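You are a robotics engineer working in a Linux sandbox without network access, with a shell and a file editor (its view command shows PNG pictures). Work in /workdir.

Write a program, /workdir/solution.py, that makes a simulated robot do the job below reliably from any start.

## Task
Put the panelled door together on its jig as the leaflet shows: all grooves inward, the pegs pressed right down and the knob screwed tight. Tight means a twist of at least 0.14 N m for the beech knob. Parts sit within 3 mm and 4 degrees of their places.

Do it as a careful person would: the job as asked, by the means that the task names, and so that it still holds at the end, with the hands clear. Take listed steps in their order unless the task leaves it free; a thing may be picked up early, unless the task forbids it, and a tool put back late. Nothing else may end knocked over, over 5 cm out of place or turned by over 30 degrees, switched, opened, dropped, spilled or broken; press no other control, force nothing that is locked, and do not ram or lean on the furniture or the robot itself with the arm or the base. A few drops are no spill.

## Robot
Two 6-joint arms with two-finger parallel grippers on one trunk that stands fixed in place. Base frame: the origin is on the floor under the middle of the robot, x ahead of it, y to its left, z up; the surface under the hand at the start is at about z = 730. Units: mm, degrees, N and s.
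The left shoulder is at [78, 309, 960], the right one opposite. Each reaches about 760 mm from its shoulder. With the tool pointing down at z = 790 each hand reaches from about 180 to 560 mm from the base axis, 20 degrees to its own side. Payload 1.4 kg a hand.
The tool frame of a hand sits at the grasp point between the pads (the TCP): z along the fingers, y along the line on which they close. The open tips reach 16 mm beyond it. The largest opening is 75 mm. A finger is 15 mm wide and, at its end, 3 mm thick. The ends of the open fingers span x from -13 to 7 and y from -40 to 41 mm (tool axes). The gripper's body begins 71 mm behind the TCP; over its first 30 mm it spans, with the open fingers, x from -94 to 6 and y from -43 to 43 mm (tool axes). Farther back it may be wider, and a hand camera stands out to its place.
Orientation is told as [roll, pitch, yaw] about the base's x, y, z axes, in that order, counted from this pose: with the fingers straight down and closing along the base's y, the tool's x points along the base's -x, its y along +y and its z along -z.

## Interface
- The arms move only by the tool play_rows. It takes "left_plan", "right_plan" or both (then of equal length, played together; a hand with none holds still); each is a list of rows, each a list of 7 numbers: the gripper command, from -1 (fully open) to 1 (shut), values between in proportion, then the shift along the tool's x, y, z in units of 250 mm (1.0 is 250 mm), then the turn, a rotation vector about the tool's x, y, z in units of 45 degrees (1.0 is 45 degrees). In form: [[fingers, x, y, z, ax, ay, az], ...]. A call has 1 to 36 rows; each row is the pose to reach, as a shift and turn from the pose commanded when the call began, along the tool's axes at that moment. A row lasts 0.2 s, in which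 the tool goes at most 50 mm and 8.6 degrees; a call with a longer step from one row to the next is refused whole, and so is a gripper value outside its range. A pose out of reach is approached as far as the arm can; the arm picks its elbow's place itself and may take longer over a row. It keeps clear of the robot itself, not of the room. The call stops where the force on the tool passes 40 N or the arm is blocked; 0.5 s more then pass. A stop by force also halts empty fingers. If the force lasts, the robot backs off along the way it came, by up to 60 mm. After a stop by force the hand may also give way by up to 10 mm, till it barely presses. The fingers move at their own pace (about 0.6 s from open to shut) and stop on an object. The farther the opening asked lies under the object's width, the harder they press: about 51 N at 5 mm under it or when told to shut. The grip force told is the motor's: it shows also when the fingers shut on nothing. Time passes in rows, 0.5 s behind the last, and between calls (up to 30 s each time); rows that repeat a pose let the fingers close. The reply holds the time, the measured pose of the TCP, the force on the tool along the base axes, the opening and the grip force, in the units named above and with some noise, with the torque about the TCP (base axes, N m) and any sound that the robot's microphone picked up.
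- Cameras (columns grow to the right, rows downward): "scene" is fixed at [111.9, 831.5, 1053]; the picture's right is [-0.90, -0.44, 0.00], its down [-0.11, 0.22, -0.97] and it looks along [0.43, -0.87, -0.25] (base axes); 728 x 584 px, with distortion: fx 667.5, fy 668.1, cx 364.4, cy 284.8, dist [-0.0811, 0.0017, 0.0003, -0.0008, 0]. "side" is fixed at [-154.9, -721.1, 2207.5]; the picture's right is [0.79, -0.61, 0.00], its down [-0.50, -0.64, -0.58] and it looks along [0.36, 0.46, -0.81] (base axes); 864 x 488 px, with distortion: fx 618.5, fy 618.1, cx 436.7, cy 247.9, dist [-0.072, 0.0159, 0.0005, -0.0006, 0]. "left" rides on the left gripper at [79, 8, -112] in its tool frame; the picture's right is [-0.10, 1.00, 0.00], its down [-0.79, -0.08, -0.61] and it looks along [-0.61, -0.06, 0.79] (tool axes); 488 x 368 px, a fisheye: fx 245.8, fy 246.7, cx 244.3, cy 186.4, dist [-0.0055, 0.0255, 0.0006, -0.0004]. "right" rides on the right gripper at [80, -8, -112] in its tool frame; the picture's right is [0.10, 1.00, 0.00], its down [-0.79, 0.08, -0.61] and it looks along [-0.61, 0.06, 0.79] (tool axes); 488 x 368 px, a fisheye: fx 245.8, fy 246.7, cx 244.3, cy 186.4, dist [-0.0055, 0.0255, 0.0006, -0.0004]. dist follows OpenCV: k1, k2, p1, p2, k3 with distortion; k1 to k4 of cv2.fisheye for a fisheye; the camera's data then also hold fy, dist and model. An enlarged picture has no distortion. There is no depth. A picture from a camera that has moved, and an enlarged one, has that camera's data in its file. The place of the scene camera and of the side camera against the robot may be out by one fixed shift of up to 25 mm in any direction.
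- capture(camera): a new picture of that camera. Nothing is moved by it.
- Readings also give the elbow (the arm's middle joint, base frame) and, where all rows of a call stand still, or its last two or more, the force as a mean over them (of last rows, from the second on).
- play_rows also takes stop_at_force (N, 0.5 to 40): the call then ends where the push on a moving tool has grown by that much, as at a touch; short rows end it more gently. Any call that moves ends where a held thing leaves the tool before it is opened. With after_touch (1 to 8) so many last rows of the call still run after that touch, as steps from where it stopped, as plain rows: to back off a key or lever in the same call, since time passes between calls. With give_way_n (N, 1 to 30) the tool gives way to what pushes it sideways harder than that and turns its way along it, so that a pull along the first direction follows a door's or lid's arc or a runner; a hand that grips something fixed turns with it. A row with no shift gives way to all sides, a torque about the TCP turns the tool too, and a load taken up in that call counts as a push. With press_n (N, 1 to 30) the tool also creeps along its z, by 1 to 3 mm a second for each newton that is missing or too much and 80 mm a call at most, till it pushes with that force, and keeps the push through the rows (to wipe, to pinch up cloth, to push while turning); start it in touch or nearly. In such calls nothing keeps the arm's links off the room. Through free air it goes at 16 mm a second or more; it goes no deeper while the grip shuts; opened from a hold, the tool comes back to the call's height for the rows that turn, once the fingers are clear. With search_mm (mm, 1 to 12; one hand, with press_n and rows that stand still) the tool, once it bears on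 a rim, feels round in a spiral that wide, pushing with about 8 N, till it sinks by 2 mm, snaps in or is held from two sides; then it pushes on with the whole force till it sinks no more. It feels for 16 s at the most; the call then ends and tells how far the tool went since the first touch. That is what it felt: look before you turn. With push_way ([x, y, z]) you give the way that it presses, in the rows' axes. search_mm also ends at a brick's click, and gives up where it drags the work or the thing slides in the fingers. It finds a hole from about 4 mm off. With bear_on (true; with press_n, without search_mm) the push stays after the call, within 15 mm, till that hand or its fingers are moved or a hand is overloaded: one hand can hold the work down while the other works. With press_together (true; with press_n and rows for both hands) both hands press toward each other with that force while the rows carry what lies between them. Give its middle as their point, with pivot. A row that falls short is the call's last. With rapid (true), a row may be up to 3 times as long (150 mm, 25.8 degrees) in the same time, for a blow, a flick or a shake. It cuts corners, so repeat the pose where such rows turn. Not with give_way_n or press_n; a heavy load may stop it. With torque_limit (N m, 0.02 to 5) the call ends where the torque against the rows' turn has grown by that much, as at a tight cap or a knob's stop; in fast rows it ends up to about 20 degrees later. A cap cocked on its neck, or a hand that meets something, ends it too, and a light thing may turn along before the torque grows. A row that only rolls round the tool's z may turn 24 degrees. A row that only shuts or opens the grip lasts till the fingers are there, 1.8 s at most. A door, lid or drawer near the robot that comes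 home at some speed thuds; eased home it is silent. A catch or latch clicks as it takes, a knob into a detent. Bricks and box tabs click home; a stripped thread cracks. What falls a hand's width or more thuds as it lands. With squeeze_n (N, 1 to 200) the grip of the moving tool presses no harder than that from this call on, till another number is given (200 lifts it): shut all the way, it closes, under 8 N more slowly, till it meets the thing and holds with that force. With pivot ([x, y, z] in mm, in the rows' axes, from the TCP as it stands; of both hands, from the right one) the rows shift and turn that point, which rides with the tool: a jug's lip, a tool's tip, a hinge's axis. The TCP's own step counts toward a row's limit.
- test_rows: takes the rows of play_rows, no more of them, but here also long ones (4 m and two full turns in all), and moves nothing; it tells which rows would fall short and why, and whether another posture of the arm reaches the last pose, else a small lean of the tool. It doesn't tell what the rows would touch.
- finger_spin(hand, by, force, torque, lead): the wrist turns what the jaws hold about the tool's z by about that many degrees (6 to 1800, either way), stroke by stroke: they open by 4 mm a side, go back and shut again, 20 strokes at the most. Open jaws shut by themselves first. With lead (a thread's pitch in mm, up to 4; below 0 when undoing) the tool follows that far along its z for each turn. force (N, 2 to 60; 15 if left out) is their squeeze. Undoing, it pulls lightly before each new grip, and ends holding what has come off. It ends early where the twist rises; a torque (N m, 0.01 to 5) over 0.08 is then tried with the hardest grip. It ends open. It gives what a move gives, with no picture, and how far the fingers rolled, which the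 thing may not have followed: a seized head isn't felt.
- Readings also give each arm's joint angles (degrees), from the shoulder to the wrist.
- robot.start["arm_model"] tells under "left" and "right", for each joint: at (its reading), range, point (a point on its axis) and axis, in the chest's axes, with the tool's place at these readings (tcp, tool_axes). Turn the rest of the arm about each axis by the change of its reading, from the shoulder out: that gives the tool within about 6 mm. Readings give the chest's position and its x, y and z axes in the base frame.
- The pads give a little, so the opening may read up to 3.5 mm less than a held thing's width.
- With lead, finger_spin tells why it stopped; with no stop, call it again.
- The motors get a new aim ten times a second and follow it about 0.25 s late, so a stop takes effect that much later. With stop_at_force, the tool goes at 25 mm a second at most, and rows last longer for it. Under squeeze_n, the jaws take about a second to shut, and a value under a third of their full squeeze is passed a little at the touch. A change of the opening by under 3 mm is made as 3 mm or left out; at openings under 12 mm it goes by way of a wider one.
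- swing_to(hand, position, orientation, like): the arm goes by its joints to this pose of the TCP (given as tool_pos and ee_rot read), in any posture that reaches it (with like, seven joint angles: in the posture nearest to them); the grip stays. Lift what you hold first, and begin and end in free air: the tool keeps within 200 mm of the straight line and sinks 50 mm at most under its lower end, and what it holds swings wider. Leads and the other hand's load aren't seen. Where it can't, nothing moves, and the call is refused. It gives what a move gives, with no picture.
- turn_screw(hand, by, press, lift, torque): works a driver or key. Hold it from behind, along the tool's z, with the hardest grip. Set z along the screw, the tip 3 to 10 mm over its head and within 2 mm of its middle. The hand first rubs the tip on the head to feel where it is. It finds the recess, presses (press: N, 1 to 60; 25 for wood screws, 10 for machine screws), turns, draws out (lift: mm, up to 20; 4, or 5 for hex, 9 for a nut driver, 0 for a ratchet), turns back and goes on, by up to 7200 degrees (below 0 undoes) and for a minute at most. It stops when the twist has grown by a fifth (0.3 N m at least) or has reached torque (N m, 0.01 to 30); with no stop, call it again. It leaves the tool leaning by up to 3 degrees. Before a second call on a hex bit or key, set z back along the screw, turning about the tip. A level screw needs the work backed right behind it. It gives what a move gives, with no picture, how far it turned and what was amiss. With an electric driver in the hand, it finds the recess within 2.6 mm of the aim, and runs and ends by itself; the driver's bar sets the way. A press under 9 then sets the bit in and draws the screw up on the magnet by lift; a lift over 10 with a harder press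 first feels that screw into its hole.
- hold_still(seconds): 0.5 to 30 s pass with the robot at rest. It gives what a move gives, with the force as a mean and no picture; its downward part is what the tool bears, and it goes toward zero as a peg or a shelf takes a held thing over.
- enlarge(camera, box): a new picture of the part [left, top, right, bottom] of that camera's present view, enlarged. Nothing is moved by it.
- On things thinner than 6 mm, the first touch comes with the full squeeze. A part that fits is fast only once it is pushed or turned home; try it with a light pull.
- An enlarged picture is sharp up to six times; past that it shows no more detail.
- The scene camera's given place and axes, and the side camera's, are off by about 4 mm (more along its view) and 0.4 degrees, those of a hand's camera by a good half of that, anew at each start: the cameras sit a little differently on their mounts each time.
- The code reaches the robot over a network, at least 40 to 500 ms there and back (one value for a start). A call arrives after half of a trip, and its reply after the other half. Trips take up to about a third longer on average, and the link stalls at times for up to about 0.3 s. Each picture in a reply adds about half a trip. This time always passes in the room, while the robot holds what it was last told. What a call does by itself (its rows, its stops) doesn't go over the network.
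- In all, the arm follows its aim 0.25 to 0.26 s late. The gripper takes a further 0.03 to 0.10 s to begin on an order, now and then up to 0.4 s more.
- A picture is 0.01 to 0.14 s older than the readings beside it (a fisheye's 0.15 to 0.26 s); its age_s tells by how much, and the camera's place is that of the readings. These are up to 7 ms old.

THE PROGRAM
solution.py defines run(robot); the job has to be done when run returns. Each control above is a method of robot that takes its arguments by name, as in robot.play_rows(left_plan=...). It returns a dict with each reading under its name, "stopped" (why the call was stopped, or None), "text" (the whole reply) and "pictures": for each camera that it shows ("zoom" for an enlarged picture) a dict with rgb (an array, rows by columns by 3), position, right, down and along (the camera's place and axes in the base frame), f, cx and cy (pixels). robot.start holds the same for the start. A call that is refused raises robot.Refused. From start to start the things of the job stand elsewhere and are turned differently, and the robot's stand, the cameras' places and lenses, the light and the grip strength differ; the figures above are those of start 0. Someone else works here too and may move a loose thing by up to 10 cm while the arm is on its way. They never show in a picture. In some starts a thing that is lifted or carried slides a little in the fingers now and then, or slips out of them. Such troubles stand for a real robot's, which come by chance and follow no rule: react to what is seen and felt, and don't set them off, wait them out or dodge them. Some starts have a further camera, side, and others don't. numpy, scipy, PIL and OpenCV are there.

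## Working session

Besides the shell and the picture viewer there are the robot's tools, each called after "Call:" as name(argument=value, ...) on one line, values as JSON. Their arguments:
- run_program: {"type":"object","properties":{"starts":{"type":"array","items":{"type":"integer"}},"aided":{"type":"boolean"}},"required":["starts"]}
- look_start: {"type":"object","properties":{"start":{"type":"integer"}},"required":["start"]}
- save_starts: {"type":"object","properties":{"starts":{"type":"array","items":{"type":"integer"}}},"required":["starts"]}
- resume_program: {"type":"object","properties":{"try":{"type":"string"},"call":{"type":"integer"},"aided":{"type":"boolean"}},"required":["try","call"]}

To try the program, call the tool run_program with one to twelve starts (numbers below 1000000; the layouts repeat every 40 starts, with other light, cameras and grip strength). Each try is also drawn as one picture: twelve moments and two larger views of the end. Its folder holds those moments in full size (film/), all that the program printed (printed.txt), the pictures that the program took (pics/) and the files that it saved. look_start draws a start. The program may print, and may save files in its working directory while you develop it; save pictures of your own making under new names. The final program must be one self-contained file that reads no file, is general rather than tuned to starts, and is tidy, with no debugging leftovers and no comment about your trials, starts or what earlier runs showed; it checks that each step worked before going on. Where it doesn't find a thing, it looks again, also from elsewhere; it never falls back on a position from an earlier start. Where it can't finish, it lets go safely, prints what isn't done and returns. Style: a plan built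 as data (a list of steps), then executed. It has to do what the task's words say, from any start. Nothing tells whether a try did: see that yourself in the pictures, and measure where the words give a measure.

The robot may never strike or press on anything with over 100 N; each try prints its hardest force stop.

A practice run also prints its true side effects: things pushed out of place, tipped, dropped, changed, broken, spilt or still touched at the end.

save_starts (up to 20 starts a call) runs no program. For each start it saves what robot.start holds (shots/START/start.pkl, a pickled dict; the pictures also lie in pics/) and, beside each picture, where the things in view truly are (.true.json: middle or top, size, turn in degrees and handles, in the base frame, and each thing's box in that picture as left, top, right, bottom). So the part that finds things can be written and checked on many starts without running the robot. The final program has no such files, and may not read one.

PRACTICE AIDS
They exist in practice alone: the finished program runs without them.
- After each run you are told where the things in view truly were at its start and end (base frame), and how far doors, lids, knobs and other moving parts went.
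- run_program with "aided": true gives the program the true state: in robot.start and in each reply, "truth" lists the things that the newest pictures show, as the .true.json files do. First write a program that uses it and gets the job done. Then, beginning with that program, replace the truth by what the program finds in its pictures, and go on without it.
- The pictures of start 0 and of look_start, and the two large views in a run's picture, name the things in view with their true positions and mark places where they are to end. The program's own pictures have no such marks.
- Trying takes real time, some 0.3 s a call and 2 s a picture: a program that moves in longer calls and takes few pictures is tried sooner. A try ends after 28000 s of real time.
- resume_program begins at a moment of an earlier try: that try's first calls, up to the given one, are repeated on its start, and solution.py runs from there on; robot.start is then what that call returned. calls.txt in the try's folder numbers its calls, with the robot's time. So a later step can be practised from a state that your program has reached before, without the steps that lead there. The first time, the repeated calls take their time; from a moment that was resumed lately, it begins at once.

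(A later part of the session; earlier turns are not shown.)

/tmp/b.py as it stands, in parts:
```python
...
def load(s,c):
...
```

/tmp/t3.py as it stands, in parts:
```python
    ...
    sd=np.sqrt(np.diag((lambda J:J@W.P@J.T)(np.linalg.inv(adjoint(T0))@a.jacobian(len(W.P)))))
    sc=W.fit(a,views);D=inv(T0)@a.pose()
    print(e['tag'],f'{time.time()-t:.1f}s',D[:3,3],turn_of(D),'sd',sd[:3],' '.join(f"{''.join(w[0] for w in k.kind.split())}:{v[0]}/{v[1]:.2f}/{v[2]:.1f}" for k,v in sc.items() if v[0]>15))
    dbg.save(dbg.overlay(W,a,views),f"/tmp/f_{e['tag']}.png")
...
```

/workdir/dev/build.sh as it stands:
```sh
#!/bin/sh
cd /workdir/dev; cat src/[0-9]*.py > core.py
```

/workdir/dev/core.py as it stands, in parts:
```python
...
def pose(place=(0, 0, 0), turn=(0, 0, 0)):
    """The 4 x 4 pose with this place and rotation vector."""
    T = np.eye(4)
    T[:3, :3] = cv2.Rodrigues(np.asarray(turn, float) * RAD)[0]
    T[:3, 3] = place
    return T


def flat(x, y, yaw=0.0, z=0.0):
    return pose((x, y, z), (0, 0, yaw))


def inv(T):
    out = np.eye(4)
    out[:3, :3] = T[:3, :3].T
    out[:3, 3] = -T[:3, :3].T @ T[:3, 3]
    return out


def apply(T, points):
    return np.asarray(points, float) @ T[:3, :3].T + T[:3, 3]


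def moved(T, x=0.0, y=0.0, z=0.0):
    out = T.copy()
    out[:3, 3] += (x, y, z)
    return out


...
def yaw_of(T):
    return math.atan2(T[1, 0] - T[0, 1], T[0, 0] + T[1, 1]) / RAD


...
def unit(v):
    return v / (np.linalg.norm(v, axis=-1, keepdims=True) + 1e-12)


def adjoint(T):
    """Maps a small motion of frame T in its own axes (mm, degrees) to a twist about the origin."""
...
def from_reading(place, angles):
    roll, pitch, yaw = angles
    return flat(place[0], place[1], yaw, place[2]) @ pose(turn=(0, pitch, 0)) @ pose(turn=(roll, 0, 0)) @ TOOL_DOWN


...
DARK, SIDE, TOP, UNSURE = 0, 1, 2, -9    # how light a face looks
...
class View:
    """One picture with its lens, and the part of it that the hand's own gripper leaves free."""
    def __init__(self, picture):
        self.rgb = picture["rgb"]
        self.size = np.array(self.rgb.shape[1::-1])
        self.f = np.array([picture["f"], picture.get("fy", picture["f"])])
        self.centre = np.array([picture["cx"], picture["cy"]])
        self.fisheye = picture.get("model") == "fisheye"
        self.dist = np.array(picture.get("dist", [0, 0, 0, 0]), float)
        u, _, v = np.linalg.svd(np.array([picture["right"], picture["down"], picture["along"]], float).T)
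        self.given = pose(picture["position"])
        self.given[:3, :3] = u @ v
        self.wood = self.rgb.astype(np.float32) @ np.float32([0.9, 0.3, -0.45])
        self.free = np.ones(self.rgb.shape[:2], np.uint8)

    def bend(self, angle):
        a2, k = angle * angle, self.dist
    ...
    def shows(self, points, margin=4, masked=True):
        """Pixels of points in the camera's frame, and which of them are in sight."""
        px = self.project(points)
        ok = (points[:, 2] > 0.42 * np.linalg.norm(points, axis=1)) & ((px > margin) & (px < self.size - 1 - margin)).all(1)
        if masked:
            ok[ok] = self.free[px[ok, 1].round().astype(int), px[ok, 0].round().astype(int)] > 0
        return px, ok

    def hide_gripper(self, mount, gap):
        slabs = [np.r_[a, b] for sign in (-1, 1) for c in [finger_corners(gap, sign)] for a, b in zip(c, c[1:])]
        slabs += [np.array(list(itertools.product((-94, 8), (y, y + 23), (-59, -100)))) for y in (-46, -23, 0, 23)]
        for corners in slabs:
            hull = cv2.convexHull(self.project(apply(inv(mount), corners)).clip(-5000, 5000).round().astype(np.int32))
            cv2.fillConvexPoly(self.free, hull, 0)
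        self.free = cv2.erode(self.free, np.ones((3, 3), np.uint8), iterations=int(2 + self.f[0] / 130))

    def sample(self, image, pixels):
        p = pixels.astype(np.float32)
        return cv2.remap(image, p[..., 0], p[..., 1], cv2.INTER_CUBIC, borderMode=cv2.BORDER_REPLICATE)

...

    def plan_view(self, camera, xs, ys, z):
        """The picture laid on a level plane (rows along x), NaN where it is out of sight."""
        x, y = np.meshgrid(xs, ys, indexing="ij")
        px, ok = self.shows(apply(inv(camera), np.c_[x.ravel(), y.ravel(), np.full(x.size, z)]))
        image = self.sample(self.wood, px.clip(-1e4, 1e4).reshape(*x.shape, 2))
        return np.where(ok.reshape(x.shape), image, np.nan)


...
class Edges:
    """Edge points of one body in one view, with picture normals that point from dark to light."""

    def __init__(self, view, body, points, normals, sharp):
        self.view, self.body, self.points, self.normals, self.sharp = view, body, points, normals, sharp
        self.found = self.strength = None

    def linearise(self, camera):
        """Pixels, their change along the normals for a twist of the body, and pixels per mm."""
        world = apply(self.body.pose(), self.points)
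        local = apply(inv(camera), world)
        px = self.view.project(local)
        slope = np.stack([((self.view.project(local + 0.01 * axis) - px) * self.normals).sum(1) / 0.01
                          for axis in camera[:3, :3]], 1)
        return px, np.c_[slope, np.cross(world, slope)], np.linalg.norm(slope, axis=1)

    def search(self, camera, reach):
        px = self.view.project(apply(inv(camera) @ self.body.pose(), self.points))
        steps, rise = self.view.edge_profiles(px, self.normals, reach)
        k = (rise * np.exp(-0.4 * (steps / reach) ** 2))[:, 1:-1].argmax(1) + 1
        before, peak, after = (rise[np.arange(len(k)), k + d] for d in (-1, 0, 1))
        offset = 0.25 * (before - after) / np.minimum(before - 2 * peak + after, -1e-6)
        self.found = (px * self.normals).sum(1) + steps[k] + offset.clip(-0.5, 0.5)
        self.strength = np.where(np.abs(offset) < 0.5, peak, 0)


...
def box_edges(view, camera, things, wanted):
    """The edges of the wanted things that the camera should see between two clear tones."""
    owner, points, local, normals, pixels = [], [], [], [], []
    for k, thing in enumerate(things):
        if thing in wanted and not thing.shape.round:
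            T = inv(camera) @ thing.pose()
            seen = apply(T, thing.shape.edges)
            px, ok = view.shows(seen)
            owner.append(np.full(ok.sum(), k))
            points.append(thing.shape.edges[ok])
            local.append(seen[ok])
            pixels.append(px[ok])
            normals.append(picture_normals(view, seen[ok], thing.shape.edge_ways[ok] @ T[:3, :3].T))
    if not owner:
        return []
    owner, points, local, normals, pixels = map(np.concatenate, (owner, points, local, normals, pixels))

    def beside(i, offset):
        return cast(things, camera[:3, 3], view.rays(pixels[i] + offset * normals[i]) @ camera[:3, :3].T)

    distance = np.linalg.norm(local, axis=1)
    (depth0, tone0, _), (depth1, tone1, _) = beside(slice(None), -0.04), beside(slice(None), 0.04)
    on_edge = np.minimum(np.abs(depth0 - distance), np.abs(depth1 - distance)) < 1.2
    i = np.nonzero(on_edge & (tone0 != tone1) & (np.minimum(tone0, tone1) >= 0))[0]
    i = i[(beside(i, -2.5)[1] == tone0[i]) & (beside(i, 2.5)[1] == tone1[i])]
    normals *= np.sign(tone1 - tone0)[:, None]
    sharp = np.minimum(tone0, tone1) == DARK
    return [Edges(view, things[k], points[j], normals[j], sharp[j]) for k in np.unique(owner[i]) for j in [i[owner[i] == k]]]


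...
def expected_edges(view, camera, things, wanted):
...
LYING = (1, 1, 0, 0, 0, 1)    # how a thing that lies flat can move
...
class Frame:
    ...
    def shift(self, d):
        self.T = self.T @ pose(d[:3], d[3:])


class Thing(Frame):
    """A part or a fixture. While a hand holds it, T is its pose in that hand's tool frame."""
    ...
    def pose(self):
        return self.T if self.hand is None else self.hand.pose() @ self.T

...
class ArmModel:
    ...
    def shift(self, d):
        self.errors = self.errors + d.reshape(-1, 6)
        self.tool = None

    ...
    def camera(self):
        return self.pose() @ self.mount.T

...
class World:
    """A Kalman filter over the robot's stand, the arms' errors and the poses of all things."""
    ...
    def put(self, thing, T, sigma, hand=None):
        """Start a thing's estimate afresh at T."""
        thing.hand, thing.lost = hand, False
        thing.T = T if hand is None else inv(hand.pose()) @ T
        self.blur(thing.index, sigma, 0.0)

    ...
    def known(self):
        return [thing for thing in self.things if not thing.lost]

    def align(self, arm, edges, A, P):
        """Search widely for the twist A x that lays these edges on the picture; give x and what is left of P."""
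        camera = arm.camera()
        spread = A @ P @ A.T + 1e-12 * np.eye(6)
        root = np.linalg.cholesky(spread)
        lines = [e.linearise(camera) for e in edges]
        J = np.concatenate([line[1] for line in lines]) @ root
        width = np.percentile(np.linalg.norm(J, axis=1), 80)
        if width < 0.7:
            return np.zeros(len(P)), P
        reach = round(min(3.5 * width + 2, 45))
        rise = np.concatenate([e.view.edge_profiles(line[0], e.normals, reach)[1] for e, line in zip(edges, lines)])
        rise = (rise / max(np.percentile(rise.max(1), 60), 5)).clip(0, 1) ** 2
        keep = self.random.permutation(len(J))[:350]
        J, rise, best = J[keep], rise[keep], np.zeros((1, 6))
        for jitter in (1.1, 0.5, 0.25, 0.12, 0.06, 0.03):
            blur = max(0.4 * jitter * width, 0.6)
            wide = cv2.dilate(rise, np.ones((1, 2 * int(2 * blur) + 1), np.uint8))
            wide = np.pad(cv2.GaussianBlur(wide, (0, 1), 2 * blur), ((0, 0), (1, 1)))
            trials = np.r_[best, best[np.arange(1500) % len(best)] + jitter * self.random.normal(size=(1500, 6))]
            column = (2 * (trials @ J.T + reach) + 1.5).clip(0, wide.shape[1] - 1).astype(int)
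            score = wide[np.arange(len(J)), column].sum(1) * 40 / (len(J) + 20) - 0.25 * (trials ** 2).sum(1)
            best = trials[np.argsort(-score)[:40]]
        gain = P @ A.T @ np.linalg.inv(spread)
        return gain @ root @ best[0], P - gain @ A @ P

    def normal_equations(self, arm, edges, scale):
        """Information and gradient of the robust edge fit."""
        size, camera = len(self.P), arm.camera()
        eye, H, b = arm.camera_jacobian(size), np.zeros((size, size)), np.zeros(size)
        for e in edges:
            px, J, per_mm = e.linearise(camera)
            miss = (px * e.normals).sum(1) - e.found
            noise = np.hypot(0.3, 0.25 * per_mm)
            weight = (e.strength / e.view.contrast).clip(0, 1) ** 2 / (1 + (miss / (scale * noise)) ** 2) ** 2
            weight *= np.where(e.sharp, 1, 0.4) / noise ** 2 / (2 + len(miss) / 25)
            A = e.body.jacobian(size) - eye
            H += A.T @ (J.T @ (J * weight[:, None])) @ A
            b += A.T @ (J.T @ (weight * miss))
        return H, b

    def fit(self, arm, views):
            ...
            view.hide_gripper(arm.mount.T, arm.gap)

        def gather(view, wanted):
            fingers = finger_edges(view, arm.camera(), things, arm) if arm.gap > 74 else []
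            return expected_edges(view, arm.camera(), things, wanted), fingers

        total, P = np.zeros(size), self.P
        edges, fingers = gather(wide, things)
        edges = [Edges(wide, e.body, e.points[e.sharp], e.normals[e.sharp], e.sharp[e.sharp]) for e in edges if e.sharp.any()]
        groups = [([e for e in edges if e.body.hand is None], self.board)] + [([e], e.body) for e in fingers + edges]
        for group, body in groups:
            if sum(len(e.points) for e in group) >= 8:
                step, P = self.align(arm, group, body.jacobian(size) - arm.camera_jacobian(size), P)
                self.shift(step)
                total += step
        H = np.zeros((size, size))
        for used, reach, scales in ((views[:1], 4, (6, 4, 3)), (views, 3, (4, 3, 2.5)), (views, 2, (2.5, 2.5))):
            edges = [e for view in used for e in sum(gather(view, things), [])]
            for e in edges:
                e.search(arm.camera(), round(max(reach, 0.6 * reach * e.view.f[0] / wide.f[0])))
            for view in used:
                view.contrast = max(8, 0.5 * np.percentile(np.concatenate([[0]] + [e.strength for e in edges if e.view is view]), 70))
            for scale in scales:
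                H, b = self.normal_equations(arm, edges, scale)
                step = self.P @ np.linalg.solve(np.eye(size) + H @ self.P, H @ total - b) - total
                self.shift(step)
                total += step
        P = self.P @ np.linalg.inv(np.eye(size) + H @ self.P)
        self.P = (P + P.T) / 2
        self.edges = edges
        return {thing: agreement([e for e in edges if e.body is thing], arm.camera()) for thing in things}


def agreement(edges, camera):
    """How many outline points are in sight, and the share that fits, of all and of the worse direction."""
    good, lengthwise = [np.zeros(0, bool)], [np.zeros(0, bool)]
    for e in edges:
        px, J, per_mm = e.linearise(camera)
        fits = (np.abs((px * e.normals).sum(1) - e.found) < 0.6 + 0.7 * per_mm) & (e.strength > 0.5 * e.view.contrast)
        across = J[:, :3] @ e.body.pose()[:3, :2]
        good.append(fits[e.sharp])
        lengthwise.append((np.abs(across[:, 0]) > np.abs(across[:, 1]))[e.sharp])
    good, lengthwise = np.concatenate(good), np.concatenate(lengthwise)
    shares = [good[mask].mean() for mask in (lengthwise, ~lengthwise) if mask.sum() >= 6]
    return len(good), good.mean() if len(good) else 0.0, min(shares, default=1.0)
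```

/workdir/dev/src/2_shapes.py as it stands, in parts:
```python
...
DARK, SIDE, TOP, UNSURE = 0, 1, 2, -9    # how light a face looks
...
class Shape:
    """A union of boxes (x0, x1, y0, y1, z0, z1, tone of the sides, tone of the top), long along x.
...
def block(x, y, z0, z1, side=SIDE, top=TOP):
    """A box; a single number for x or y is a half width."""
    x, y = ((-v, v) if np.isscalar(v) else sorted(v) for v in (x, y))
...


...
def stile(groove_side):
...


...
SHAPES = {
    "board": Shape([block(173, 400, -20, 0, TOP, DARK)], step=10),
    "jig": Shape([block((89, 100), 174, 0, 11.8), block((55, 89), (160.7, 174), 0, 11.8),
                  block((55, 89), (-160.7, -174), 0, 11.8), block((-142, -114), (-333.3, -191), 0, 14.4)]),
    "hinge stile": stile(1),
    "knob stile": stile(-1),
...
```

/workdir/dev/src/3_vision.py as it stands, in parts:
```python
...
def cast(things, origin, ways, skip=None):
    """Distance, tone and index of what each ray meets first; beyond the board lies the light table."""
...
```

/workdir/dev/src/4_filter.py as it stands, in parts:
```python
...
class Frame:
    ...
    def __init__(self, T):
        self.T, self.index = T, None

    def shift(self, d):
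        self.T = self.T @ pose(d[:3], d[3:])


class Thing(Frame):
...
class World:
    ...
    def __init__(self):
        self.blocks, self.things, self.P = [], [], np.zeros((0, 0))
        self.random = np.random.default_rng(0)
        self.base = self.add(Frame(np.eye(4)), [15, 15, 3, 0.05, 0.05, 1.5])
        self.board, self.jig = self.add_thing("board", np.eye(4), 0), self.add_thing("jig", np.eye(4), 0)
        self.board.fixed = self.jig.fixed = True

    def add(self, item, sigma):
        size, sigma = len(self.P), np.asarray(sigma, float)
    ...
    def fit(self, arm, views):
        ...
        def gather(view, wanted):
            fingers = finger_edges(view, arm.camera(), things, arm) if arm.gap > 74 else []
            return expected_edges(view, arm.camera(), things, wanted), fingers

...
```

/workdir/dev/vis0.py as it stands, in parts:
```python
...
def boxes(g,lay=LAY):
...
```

View /tmp/o.png

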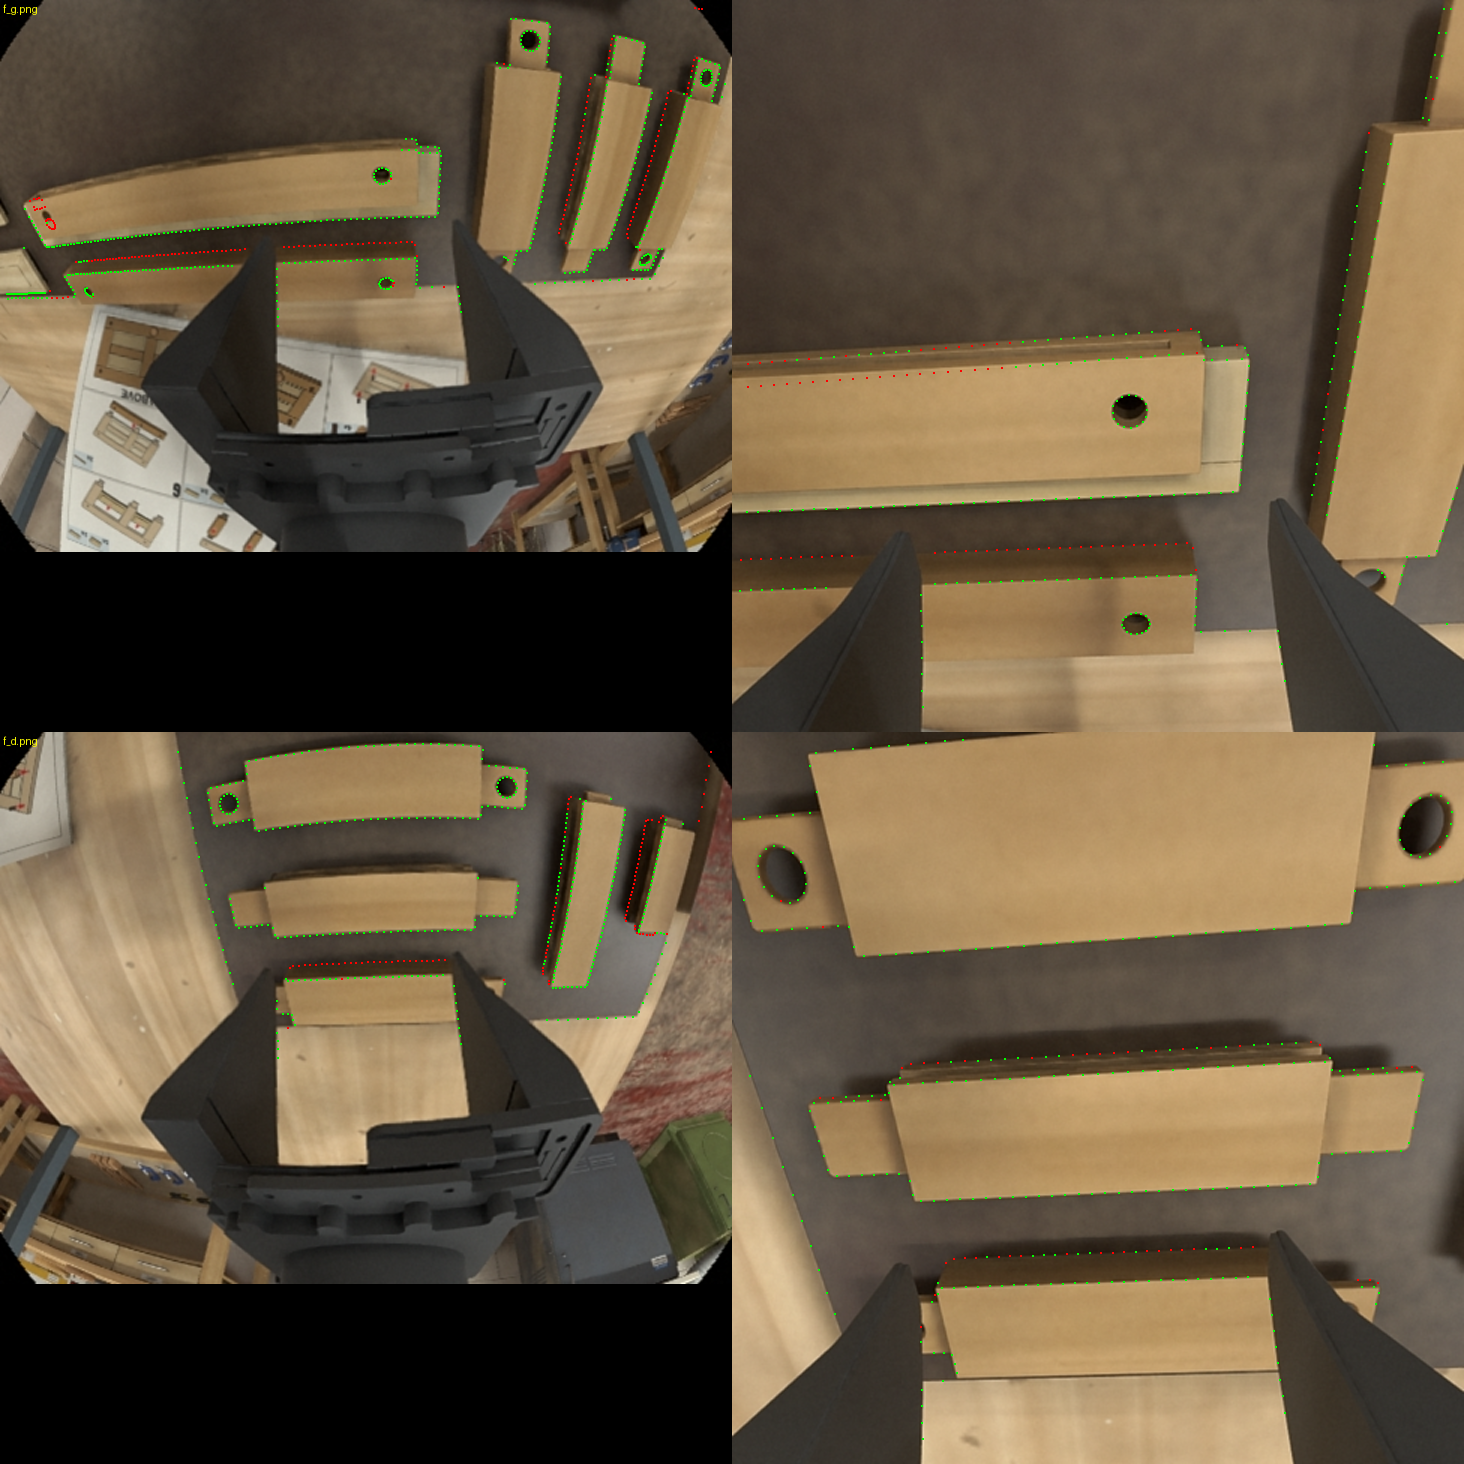

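```bash
cd /workdir/dev/src; python3 - <<'E'
s=open('3_vision.py').read()
s=s.replace('''    i = np.nonzero(on_edge & (tone0 != tone1) & (np.minimum(tone0, tone1) >= 0))[0]
    i = i[(beside(i, -2.5)[1] == tone0[i]) & (beside(i, 2.5)[1] == tone1[i])]
    normals *= np.sign(tone1 - tone0)[:, None]
    sharp = np.minimum(tone0, tone1) == DARK
    return [Edges(view, things[k], points[j], normals[j], sharp[j]) for k in np.unique(owner[i]) for j in [i[owner[i] == k]]]
''','''    dark, light = np.minimum(tone0, tone1), np.maximum(tone0, tone1)
    normals *= np.sign(tone1 - tone0)[:, None]
    i = np.nonzero(on_edge & (dark >= 0) & (dark < TOP) & (light == TOP))[0]
    below = beside(i, -2.5)[1]
    sharp = np.zeros(len(owner), bool)
    sharp[i] = (below == DARK) & (dark[i] == DARK)
    i = i[(beside(i, 2.5)[1] == TOP) & (below != TOP)]
    return [Edges(view, things[k], points[j], normals[j], sharp[j]) for k in np.unique(owner[i]) for j in [i[owner[i] == k]]]
''')
s=s.replace('''    """Edge points of one body in one view, with picture normals that point from dark to light."""
''','''    """Edge points of one body in one view, with picture normals that point from dark to light.

    Sharp points lie right against the dark; the others have a side face of unknown brightness beside them.
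    """
''')
s=s.replace('''    """The edges of the wanted things that the camera should see between two clear tones."""''','''    """The edges of the wanted things where the camera should see a light top against something darker."""''')
s=s.replace('''        self.free = np.ones(self.rgb.shape[:2], np.uint8)
''','''        self.free = np.ones(self.rgb.shape[:2], np.uint8)
        self.camera, self.contrast = self.given, 20.0
''')
s=s.replace('''    def plan_view(self, camera, xs, ys, z):
        """The picture laid on a level plane (rows along x), NaN where it is out of sight."""
        x, y = np.meshgrid(xs, ys, indexing="ij")
        px, ok = self.shows(apply(inv(camera), np.c_[x.ravel(), y.ravel(), np.full(x.size, z)]))
        image = self.sample(self.wood, px.clip(-1e4, 1e4).reshape(*x.shape, 2))
        return np.where(ok.reshape(x.shape), image, np.nan)
''','''
def plan_map(views, grid):
    """The pictures laid on a level grid of points: 1 where it is light, -1 where dark, 0 where unseen."""
    total, weight = np.zeros(grid.shape[:2], np.float32), np.full(grid.shape[:2], 1e-9, np.float32)
    for view in views:
        local = apply(inv(view.camera), grid.reshape(-1, 3))
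        px, ok = view.shows(local)
        if ok.sum() > 500:
            level = view.sample(view.wood, px.clip(-1e4, 1e4).reshape(*total.shape, 2))
            dark, light = np.percentile(level.ravel()[ok], (8, 95))
            steep = (view.camera[2, 3] - grid[0, 0, 2]) / np.linalg.norm(local, axis=1)
            w = (ok * steep ** 10).reshape(total.shape)
            total += w * (4 * (level - dark) / max(light - dark, 0.6 * dark) - 2).clip(-1, 1)
            weight += w
    return total / weight


def level_grid(xs, ys, z, step):
    x, y = np.meshgrid(np.arange(*xs, step), np.arange(*ys, step), indexing="ij")
    return np.dstack([x, y, np.full(x.shape, float(z))])


def footprint(shape, T, grid, grow=0.0):
    """Which grid points lie under the shape at pose T."""
    p = apply(inv(T), grid.reshape(-1, 3))[:, None, :2]
    inside = (p > shape.boxes[:, :2, 0] - grow) & (p < shape.boxes[:, :2, 1] + grow)
    return inside.all(2).any(1).reshape(grid.shape[:2])


def best_matches(image, grid, shape, yaws, rim):
    """For each yaw the place where a light footprint with a dark rim fits best, as (score, pose), best first."""
    step = grid[1, 0, 0] - grid[0, 0, 0]
    half = step * math.ceil((math.hypot(shape.length, shape.width) / 2 + rim) / step)
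    patch = level_grid((-half, half + 1), (-half, half + 1), 0, step)
    found = []
    for yaw in yaws:
        inside, near, far = (footprint(shape, flat(0, 0, yaw), patch, grow) for grow in (0, 0.2 * rim, rim))
        kernel = inside / inside.sum() - (far & ~near) / (far & ~near).sum()
        score = cv2.filter2D(image, -1, kernel.astype(np.float32), borderType=cv2.BORDER_CONSTANT)
        i, j = np.unravel_index(score.argmax(), score.shape)
        found.append((score[i, j] / 2, flat(*grid[i, j, :2], yaw)))
    return sorted(found, key=lambda match: -match[0])
''')
open('3_vision.py','w').write(s)
s=open('4_filter.py').read()
s=s.replace('''    def align(self, arm, edges, A, P):''','''    def align(self, camera, edges, A, P):''').replace('''        camera = arm.camera()
        spread = A''','''        spread = A''').replace("self.align(arm, group,","self.align(arm.camera(), group,")
s=s.replace('''        edges = [Edges(wide, e.body, e.points[e.sharp], e.normals[e.sharp], e.sharp[e.sharp]) for e in edges if e.sharp.any()]
''','')
s=s.replace('''            noise = np.hypot(0.3, 0.25 * per_mm)
''','''            noise = np.hypot(0.3, 0.25 * per_mm) * np.where(e.sharp, 1, 1.7)
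''').replace("weight *= np.where(e.sharp, 1, 0.4) / noise ** 2 / (2 + len(miss) / 25)","weight /= noise ** 2 * (2 + len(miss) / 25)")
s=s.replace('''        self.edges = edges
        return {thing: agreement([e for e in edges if e.body is thing], arm.camera()) for thing in things}
''','''        self.edges = edges
        for view in views:
            view.camera = arm.camera()
        return {thing: Agreement([e for e in edges if e.body is thing]) for thing in things}

    def take_in(self, arm, views):
        """Fit a look; things that don't fit where they were get a wider search, or are given up as lost."""
        before = self.save()
        fits = self.fit(arm, views)
        doubtful = [t for t, fit in fits.items() if fit.poor and not t.fixed and t.hand is None]
        if doubtful:
            found = {t: self.settle(t, views, t.T, 4) for t in doubtful}
            self.restore(before)
            for thing, (fit, T) in found.items():
                if fit.good and fit.hits > fits[thing].hits:
                    self.put(thing, T, np.multiply(1.5, LYING))
                elif fits[thing].share < 0.3 and fits[thing].count > 40:
                    thing.lost = True
            fits = self.fit(arm, views)
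        return fits

    def save(self):
        return self.P.copy(), [dict(vars(item)) for item in self.blocks]

    def restore(self, saved):
        self.P = saved[0].copy()
        for item, fields in zip(self.blocks, saved[1]):
            vars(item).update(fields)

    def settle(self, thing, views, T, sigma):
        """Try a lying thing near pose T in views whose cameras are known; gives the agreement and the pose."""
        trial = Thing(thing.kind, T)
        things = [t for t in self.known() if t is not thing] + [trial]
        for spread in (sigma, 1.0):
            edges = [e for view in views for e in expected_edges(view, view.camera, things, [trial])]
            if edges:
                prior = np.diag(np.multiply((spread, spread, 0, 0, 0, spread * 100 / max(trial.shape.length, 100)), LYING) ** 2)
                trial.shift(self.align(None, edges, adjoint(trial.T), prior)[0])
        for e in edges:
            e.search(e.view.camera, 3)
        return Agreement(edges), trial.T

    def find_board(self, views):
        """A first guess at the board: a dark rectangle on the light table."""
        grid = level_grid((100, 800), (-650, 650), 750, 5)
        _, T = best_matches(-plan_map(views, grid), grid, self.board.shape, range(-20, 21, 2), 30)[0]
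        self.base.T = inv(moved(T, z=750))

    def find_lost(self, views):
        """Search these views for the things that are lost, the largest first."""
        grid = level_grid((-200, 200), (-430, 430), 15, 2)
        image = plan_map(views, grid) * footprint(self.board.shape, np.eye(4), grid)
        for thing in sorted(self.things, key=lambda t: (t.lost, -t.shape.length * t.shape.width)):
            if thing.lost and thing.kind != "peg":
                yaws = [0] if thing.shape.round else range(0, 180, 5)
                tried, results = [], []
                for _ in range(3):
                    score, T = best_matches(image * ~sum(tried, np.zeros(image.shape, bool)), grid, thing.shape, yaws, 10)[0]
                    if score > 0.4:
                        tried.append(footprint(thing.shape, T, grid, -4))
                        results += [self.settle(thing, views, T @ flat(0, 0, turn), 4) for turn in range(0, 360, 540 - thing.shape.period)]
                results = [(fit, T) for fit, T in results if fit.good]
                if results:
                    self.put(thing, max(results, key=lambda r: r[0].share)[1], np.multiply(1.5, LYING))
            if not thing.lost and thing is not self.board and thing.hand is None:
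                image[footprint(thing.shape, thing.T, grid, 3)] = -0.3
''')
s=s[:s.index('def agreement(')]+'''class Agreement:
    """How well a thing's expected edges were found: in all, and in the worse of its two directions."""

    def __init__(self, edges):
        hits, lengthwise = [np.zeros(0, bool)], [np.zeros(0, bool)]
        for e in edges:
            px, J, per_mm = e.linearise(e.view.camera)
            near = np.abs((px * e.normals).sum(1) - e.found) < np.where(e.sharp, 0.5, 1.2) + 0.7 * per_mm
            across = np.abs(J[:, :3] @ e.body.pose()[:3, :2])
            hits.append(near & (e.strength > 0.4 * e.view.contrast))
            lengthwise.append(across[:, 0] > across[:, 1])
        hits, lengthwise = np.concatenate(hits), np.concatenate(lengthwise)
        self.count, self.hits = len(hits), hits.sum()
        self.share = self.hits / max(self.count, 1)
        self.worst = min((hits[mask].mean() for mask in (lengthwise, ~lengthwise) if mask.sum() >= 8), default=self.share)
        self.good = self.count >= 15 and self.share > 0.7 and self.worst > 0.5
        self.poor = self.count >= 25 and (self.share < 0.6 or self.worst < 0.35)

'''
s=s.replace("lines = [e.linearise(camera) for e in edges]","lines = [e.linearise(e.view.camera if camera is None else camera) for e in edges]")
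open('4_filter.py','w').write(s)
E
cd /workdir; dev/build.sh; sed -i 's/sc=W.fit(a,views)/sc=W.take_in(a,views);print("lost",[t.kind for t in W.things if t.lost],end=" ") if any(t.lost for t in W.things) else 0;W.find_lost(views[:1]) if any(t.lost for t in W.things) else 0/; s/{v\[0\]}\/{v\[1\]:.2f}\/{v\[2\]:.1f}/{v.count}\/{v.share:.2f}\/{v.worst:.1f}/; s/if v\[0\]>15/if v.count>15/' /tmp/t3.py; OMP_NUM_THREADS=1 python3 /tmp/t3.py
cat > /tmp/t4.py <<'E'
import sys;sys.path.insert(0,'/workdir/dev')
from core import *
import pickle,json,time,glob
np.set_printoptions(precision=1,suppress=True,linewidth=170)
for s in range(40):
    st=pickle.load(open(f'shots/{s}/start.pkl','rb'))
    tr=[t for f in glob.glob(f'shots/{s}/pics/*.true.json') for t in json.load(open(f))['things'] if t['name']=='knob stile'][0]['centre'];b=np.array(tr[:2])-(147,0)
    out=[]
    for cams in(['scene'],['scene','left','right']):
        V=[View(st['pictures'][c]) for c in cams]
        for c,v in zip(cams,V):
            if c in('left','right'): v.hide_gripper(inv(from_reading(st[c+'_tool_pos'],st[c+'_ee_rot']))@v.given,75)
        W=World();W.find_board(V);T=inv(W.base.T);out.append((T[:2,3]-b,round(yaw_of(T))))
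    print(s,b,out)
E
OMP_NUM_THREADS=1 python3 /tmp/t4.py
```

```text
a 0.4s [11.19 11.91  0.32] [ 0.41 -2.2  -2.68] sd [23.09 25.21 16.97] b:68/1.00/1.0 j:99/1.00/1.0 hs:80/1.00/1.0 ks:125/1.00/1.0 er:243/0.99/1.0 er:231/0.98/1.0 mr:199/1.00/1.0
b 0.3s [ 0.24  1.95 -0.01] [ 0.02 -0.08  0.29] sd [2.73 2.9  2.23] b:46/0.67/0.2 j:61/1.00/1.0 hs:78/0.99/1.0 ks:56/1.00/1.0 er:107/1.00/1.0 er:102/1.00/1.0 mr:157/0.96/0.8 lm:212/1.00/1.0 sm:102/0.98/1.0
c 0.3s [ 0.21 -0.09  0.06] [-0.02 -0.02 -0.09] sd [1.21 1.28 1.35] b:49/0.96/0.9 j:65/1.00/1.0 hs:60/1.00/1.0 ks:75/1.00/1.0 er:156/0.99/1.0 er:165/0.96/0.9 mr:202/0.99/0.9
d 0.3s [ 0.61  0.12 -0.06] [-0.01  0.04  0.26] sd [1.18 1.18 1.16] b:53/0.89/0.9 er:235/0.99/1.0 er:72/0.99/1.0 mr:200/0.98/1.0 lm:106/0.99/1.0 sm:48/0.85/0.7
e 0.3s [-0.67 -1.69 -0.08] [ 0.03 -0.01 -0.04] sd [1.19 1.29 1.21] b:63/0.87/0.8 j:53/0.96/0.9 hs:38/0.97/1.0 er:123/1.00/1.0 er:246/0.98/1.0 mr:200/0.99/1.0 lm:113/1.00/1.0 sm:45/1.00/1.0
lost ['long muntin'] f 1.7s [-1.2  -0.42 -0.44] [-0.2  -0.02  0.31] sd [1.04 1.5  1.11] b:61/0.74/0.7 ks:16/1.00/1.0 er:122/1.00/1.0 er:181/0.95/0.9 mr:146/0.99/1.0 sm:102/0.98/0.9
g 0.3s [ 1.45 -0.43  0.  ] [-0.27 -0.03  0.01] sd [1.26 1.41 1.18] b:41/0.95/0.9 j:166/1.00/1.0 hs:163/1.00/1.0 ks:165/1.00/1.0 er:155/0.99/1.0 er:100/0.99/1.0 mr:102/1.00/1.0 lp:42/0.98/0.9
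h 0.3s [-0.36  1.31  0.08] [-0.23  0.23  0.01] sd [2.07 1.21 0.87] b:16/1.00/1.0 j:32/1.00/1.0 hs:243/1.00/1.0 ks:128/0.98/0.9 er:104/1.00/1.0 er:38/0.89/1.0 mr:85/1.00/1.0 lm:99/0.98/1.0 lp:23/1.00/1.0
i 0.3s [ 0.71  0.13 -0.1 ] [-0.08 -0.02  0.24] sd [1.4  1.21 0.68] hs:239/1.00/1.0 ks:93/1.00/1.0 er:89/0.94/0.8 er:18/1.00/1.0 mr:34/1.00/1.0 lp:48/0.96/0.9 lp:40/1.00/1.0
j 0.3s [-1.38 -1.47 -0.09] [0.12 0.08 0.13] sd [1.2  1.12 1.21] b:43/0.74/0.7 j:182/1.00/1.0 hs:188/1.00/1.0 ks:146/0.99/1.0 er:123/0.99/1.0 lm:75/1.00/1.0 sm:17/0.88/0.8
l 0.3s [-0.26  0.76 -0.48] [ 0.   -0.17 -0.08] sd [0.98 0.94 0.97] b:55/0.76/0.6 j:108/1.00/1.0 hs:113/1.00/1.0 ks:86/1.00/1.0 er:110/1.00/1.0 er:115/0.98/0.9 mr:127/1.00/1.0 lm:106/0.91/0.9 sm:21/1.00/1.0 lp:19/0.95/1.0
m 0.3s [-3.46 -6.78  0.55] [ 2.11 -1.9   0.33] sd [22.83 19.95 13.71] b:25/0.92/0.8 j:32/0.97/0.9 hs:245/1.00/1.0 ks:128/1.00/1.0 er:25/0.96/1.0 lp:46/0.89/1.0 lp:105/0.97/1.0 sp:66/0.97/1.0
o 0.3s [-1.59  0.64 -0.53] [-0.12 -0.25  0.21] sd [2.81 4.16 2.32] b:61/0.97/0.9 j:68/1.00/1.0 hs:62/1.00/1.0 ks:86/0.98/0.9 lp:150/0.86/0.8 lp:188/0.92/0.9 sp:18/1.00/1.0
p 0.3s [-0.79 -0.44  0.32] [ 0.03 -0.12  0.  ] sd [1.43 1.01 1.48] b:36/0.78/0.3 j:144/1.00/1.0 hs:67/1.00/1.0 ks:58/0.98/1.0 lp:84/0.99/1.0 lp:121/0.95/1.0 sp:124/0.96/0.9 sp:123/0.91/0.9 k:41/1.00/1.0 p:23/1.00/1.0 p:43/0.93/0.9 p:44/0.91/0.9 p:22/1.00/1.0
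q 0.3s [-0.57 -0.17  0.05] [ 0.12 -0.1  -0.03] sd [1.01 0.84 0.79] b:21/0.76/0.4 j:134/1.00/1.0 hs:55/0.95/0.9 ks:50/1.00/1.0 lp:88/1.00/1.0 sp:133/0.98/1.0 sp:75/0.96/1.0 k:34/0.91/0.9 p:58/0.79/0.8 p:25/1.00/1.0 p:30/1.00/1.0 p:22/1.00/1.0
r 0.3s [-0.51  1.01  0.25] [ 0.06  0.09 -0.08] sd [1.09 1.14 1.  ] b:41/0.41/0.4 j:110/1.00/1.0 ks:36/0.94/0.9 lp:76/1.00/1.0 lp:107/0.97/1.0 sp:136/0.97/0.9 sp:47/0.98/1.0 p:33/1.00/1.0 p:37/0.97/1.0 p:23/1.00/1.0 p:23/1.00/1.0
s 0.3s [-0.52  0.75 -0.38] [-0.24 -0.21 -0.02] sd [1.03 1.8  1.29] b:58/0.53/0.1 j:83/0.99/1.0 lp:42/1.00/1.0 lp:91/0.99/1.0 sp:46/0.83/0.7 sp:103/0.92/0.9 k:90/0.98/1.0 p:60/0.95/0.9 p:54/0.96/1.0
t 0.3s [-1.43  0.28  0.04] [-0.27 -0.19  0.14] sd [1.18 0.78 0.72] b:79/0.53/0.2 j:104/0.99/0.9 hs:111/1.00/1.0 ks:76/1.00/1.0 lp:30/0.97/0.9 sp:51/0.98/1.0 sp:136/0.94/0.9 k:110/0.95/1.0 p:18/1.00/1.0 p:28/1.00/1.0 p:62/0.98/1.0 p:57/0.98/1.0
board [0. 0. 0.] 0.0
jig [0. 0. 0.] 0.0
hinge stile [68.79 -0.03  0.  ] 89.93
knob stile [146.88  -0.05   0.  ] 89.88
end rail [ 62.   222.07  -0.  ] 0.02
end rail [ 61.99 362.31  -0.  ] 0.02
middle rail [ 62.09 292.17   0.  ] -0.01
long muntin [-68.95 231.56   0.  ] 89.97
short muntin [-138.19  270.17    0.  ] 89.99
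long panel [ 127.74 -285.25    0.  ] 90.27
long panel [  40.82 -285.28   -0.  ] 89.97
short panel [ -48.31 -232.34    0.  ] 89.98
short panel [ -48.36 -349.12   -0.  ] 89.87
knob [-127.89 -372.64    0.  ] 1.09
peg [-128.18 -205.24    2.  ] 0.0
peg [-128.1  -243.18    2.  ] -0.01
peg [-127.83 -281.38    2.  ] 0.04
peg [-127.94 -319.3     2.  ] -0.02
[[ 0.27 -0.51  0.67 -2.29 -0.84  2.27]
 [ 0.17  0.21 -0.   -0.46  0.21 -0.21]
 [ 0.    0.54 -0.24  0.27 -0.02  0.  ]
 [-0.08 -0.03 -0.03 -0.01 -0.04 -0.03]
 [-0.01 -0.   -0.   -0.01 -0.02 -0.03]] [ 1.6   1.58 -2.23] [-0.04  1.6  -2.73]
[[-0.   -0.16  0.1  -0.48  2.87  0.25]
 [ 0.21  0.01 -0.01 -0.3  -0.02 -0.38]
 [ 0.    0.07  0.06  0.36  0.    0.  ]
 [-0.1   0.02 -0.07 -0.11 -0.11 -0.02]
 [-0.01  0.   -0.01 -0.05 -0.06 -0.01]] [-1.7  -0.66 -0.22] [ 0.49 -1.76  0.23]
[390.53  99.6  750.7 ] [-0.   -0.03  0.46]
0 [485.  55.] [(array([10., 25.]), 0), (array([ 0., 15.]), 0)]
1 [385. 105.] [(array([-115.,    5.]), 0), (array([-120.,   10.]), -2)]
2 [485. 105.] [(array([20.,  0.]), 0), (array([ 15., -20.]), -4)]
3 [385. -45.] [(array([-115.,   15.]), 0), (array([-130.,   70.]), -2)]
4 [485. 105.] [(array([20., 20.]), 0), (array([-20.,  10.]), 4)]
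5 [335. -45.] [(array([-120.,   20.]), -2), (array([-115.,   80.]), -4)]
6 [335.   5.] [(array([-100.,  -10.]), -4), (array([-110.,  -10.]), 8)]
7 [485.   5.] [(array([20., -5.]), 0), (array([-15., -10.]), 0)]
8 [435.  55.] [(array([15., -5.]), 0), (array([-5., 10.]), -2)]
9 [435.  55.] [(array([0., 0.]), 0), (array([ 0., 10.]), -2)]
10 [385. 105.] [(array([-110.,   15.]), 0), (array([-115.,   15.]), -2)]
11 [435.   5.] [(array([ 0., 20.]), 0), (array([ 0., 10.]), 0)]
12 [435. 105.] [(array([ 15., -10.]), 0), (array([ 0., 20.]), 2)]
13 [335.   5.] [(array([-90., -10.]), -2), (array([-105.,   20.]), -2)]
14 [435. 105.] [(array([  0., -15.]), 2), (array([-5., -5.]), 2)]
15 [435. 105.] [(array([10., 25.]), 0), (array([  0., -30.]), 0)]
16 [385. -45.] [(array([-120.,   15.]), -4), (array([-120.,   10.]), -6)]
17 [435.  55.] [(array([-20.,  50.]), -6), (array([ 10., -10.]), 0)]
18 [435.   5.] [(array([10., 15.]), 2), (array([ -5., -10.]), 2)]
19 [485.   5.] [(array([-220.,  -10.]), 0), (array([-5.,  5.]), -6)]
20 [385.  55.] [(array([-105., -115.]), -6), (array([-70.,  30.]), -10)]
21 [335. 105.] [(array([-110.,  -10.]), -2), (array([-105.,    5.]), 0)]
22 [485.   5.] [(array([-15.,   5.]), 0), (array([-5.,  5.]), 0)]
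23 [385. -45.] [(array([-115.,  -15.]), -2), (array([-120.,    5.]), -2)]
24 [485. -45.] [(array([-245.,   75.]), 2), (array([-25.,  -5.]), 0)]
25 [435. 105.] [(array([-140.,  165.]), 10), (array([-15., -10.]), 2)]
26 [435.   5.] [(array([-170.,  -95.]), -20), (array([-10.,  10.]), -2)]
27 [435. 105.] [(array([  5., -45.]), -2), (array([  5., -25.]), 2)]
28 [435.   5.] [(array([10.,  0.]), 0), (array([-5.,  5.]), -2)]
29 [435.  55.] [(array([-5., 20.]), 2), (array([ 0., -5.]), 2)]
30 [385. 105.] [(array([-115.,  -15.]), -2), (array([-120.,  -10.]), -2)]
31 [435. 105.] [(array([-10., -55.]), -2), (array([-10.,   0.]), 0)]
32 [485.   5.] [(array([20.,  5.]), 0), (array([-5., 10.]), 2)]
33 [485. 105.] [(array([ 5., 45.]), 0), (array([-20.,  40.]), 2)]
34 [335.   5.] [(array([-145.,   15.]), -4), (array([-105.,   15.]), -2)]
35 [385. 105.] [(array([-110.,    5.]), 0), (array([-115.,  -40.]), -2)]
36 [335. 105.] [(array([-90., -55.]), -4), (array([-115.,  -20.]), 8)]
37 [385. -45.] [(array([-110.,  -30.]), -2), (array([-145.,   55.]), 0)]
38 [385.  55.] [(array([-125.,   -5.]), -2), (array([-130.,  -10.]), 0)]
39 [385. 105.] [(array([-110.,  -40.]), -4), (array([-115.,  -10.]), -4)]
```

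```bash
cd /workdir/dev/src; python3 - <<'E'
s=open('2_shapes.py').read()
s=s.replace('''    "hinge stile": stile(1),''','''    "pedestal": Shape([block((-70, 163), 432, 790, 853, UNSURE, UNSURE)], step=500),
    "hinge stile": stile(1),''')
open('2_shapes.py','w').write(s)
s=open('3_vision.py').read()
s=s.replace("def plan_map(views, grid):","def plan_map(views, grid, screens):").replace('''        px, ok = view.shows(local)
        if ok.sum() > 500:''','''        px, ok = view.shows(local)
        ok[ok] = cast(screens, view.camera[:3, 3], unit(local[ok]) @ view.camera[:3, :3].T)[2] < 0
        if ok.sum() > 500:''')
open('3_vision.py','w').write(s)
s=open('4_filter.py').read()
s=s.replace('''        self.board.fixed = self.jig.fixed = True
''','''        self.board.fixed = self.jig.fixed = True
        self.base.shape = SHAPES["pedestal"]
''').replace('''        self.T, self.index = T, None

''','''        self.T, self.index = T, None

    def pose(self):
        return self.T

''')
s=s.replace("-plan_map(views, grid)","-plan_map(views, grid, [self.base])").replace("plan_map(views, grid) *","plan_map(views, grid, [self.base]) *")
s=s.replace("level_grid((100, 800), (-650, 650), 750, 5)","level_grid((160, 800), (-650, 650), 750, 5)")
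s=s.replace("return expected_edges(view, arm.camera(), things, wanted), fingers","return expected_edges(view, arm.camera(), things + [self.base], wanted), fingers")
s=s.replace("expected_edges(view, view.camera, things, [trial])","expected_edges(view, view.camera, things + [self.base], [trial])")
open('4_filter.py','w').write(s)
E
cd /workdir; dev/build.sh; OMP_NUM_THREADS=1 python3 /tmp/t4.py
```

```text
0 [485.  55.] [(array([ 5., 25.]), 0), (array([ 0., 15.]), 0)]
1 [385. 105.] [(array([-100.,  -10.]), 6), (array([-105.,    5.]), 4)]
2 [485. 105.] [(array([20., 15.]), 0), (array([ 15., -20.]), -4)]
3 [385. -45.] [(array([-100.,   15.]), -4), (array([-120.,   75.]), -4)]
4 [485. 105.] [(array([20., 25.]), 0), (array([-20.,  10.]), 4)]
5 [335. -45.] [(array([ 0., 20.]), 0), (array([ -5., -15.]), 0)]
6 [335.   5.] [(array([ 5., 15.]), 0), (array([ -5., -20.]), 0)]
7 [485.   5.] [(array([10., -5.]), -2), (array([-15., -10.]), 0)]
8 [435.  55.] [(array([15., -5.]), 0), (array([-5., 10.]), -2)]
9 [435.  55.] [(array([0., 0.]), 0), (array([ 0., 10.]), -2)]
10 [385. 105.] [(array([ 5., 20.]), 0), (array([-105.,   10.]), 8)]
11 [435.   5.] [(array([ 0., 20.]), 0), (array([-115.,   15.]), -4)]
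12 [435. 105.] [(array([ 15., -10.]), 0), (array([-110.,   20.]), 0)]
13 [335.   5.] [(array([ 20., -15.]), 0), (array([-10.,  15.]), -2)]
14 [435. 105.] [(array([-110.,  -15.]), -2), (array([-115.,  -10.]), -2)]
15 [435. 105.] [(array([ 10., -35.]), 0), (array([  0., -30.]), 0)]
16 [385. -45.] [(array([-115.,   15.]), -4), (array([-115.,   10.]), -8)]
17 [435.  55.] [(array([-20.,  50.]), -6), (array([-100.,  -10.]), 0)]
18 [435.   5.] [(array([10., 15.]), 2), (array([-150.,  -15.]), 2)]
19 [485.   5.] [(array([-75.,  -5.]), -6), (array([-75.,   5.]), 8)]
20 [385.  55.] [(array([ 25., -60.]), -2), (array([-70.,  30.]), -10)]
21 [335. 105.] [(array([  0., -15.]), 0), (array([-10.,   5.]), -4)]
22 [485.   5.] [(array([-20.,   5.]), -2), (array([-5.,  5.]), 0)]
23 [385. -45.] [(array([-105.,   20.]), -4), (array([-50.,  -5.]), 2)]
24 [485. -45.] [(array([-20., -80.]), 0), (array([-25.,  -5.]), 0)]
25 [435. 105.] [(array([-125.,  170.]), 0), (array([-15., -10.]), 2)]
26 [435.   5.] [(array([ 25., -60.]), -4), (array([-10.,  10.]), -2)]
27 [435. 105.] [(array([-90., -25.]), -4), (array([-95., -20.]), -2)]
28 [435.   5.] [(array([10.,  0.]), 0), (array([-110.,   10.]), -4)]
29 [435.  55.] [(array([-5., 20.]), 2), (array([ 0., -5.]), 2)]
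30 [385. 105.] [(array([-85., -20.]), 6), (array([-40., -10.]), -4)]
31 [435. 105.] [(array([-10., -55.]), -2), (array([-125.,    5.]), -2)]
32 [485.   5.] [(array([20.,  5.]), 0), (array([-5., 10.]), 2)]
33 [485. 105.] [(array([ 5., 45.]), 0), (array([-20.,  40.]), 2)]
34 [335.   5.] [(array([-145.,   15.]), -4), (array([-15.,  10.]), -2)]
35 [385. 105.] [(array([ 0., 55.]), 0), (array([-105.,  -40.]), -4)]
36 [335. 105.] [(array([ 25., -10.]), 0), (array([-10., -20.]), 0)]
37 [385. -45.] [(array([  5., -35.]), -2), (array([-85.,  75.]), -12)]
38 [385.  55.] [(array([-15.,  45.]), 0), (array([-45., -10.]), -2)]
39 [385. 105.] [(array([-90., -10.]), 8), (array([-40., -15.]), -4)]
```

```bash
cd /workdir; cat > /tmp/t5.py <<'E'
import sys;sys.path.insert(0,'/workdir/dev')
from core import *
import pickle,dbg
ims=[]
for s in (1,3,14,19,25,34,37,39):
    st=pickle.load(open(f'shots/{s}/start.pkl','rb'));row=[]
    for cams in(['scene'],['left','right']):
        V=[View(st['pictures'][c]) for c in cams]
        for c,v in zip(cams,V):
            if c in('left','right'): v.hide_gripper(inv(from_reading(st[c+'_tool_pos'],st[c+'_ee_rot']))@v.given,75)
        W=World();g=level_grid((100,800),(-650,650),750,4);row.append((plan_map(V,g,[W.base])*127+128).astype(np.uint8)[::-1,::-1])
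    ims.append(np.vstack(row))
dbg.save(np.vstack([np.hstack(ims[:4]),np.hstack(ims[4:])]),'/tmp/o.png')
E
python3 /tmp/t5.py
```

```text
(no output)
```

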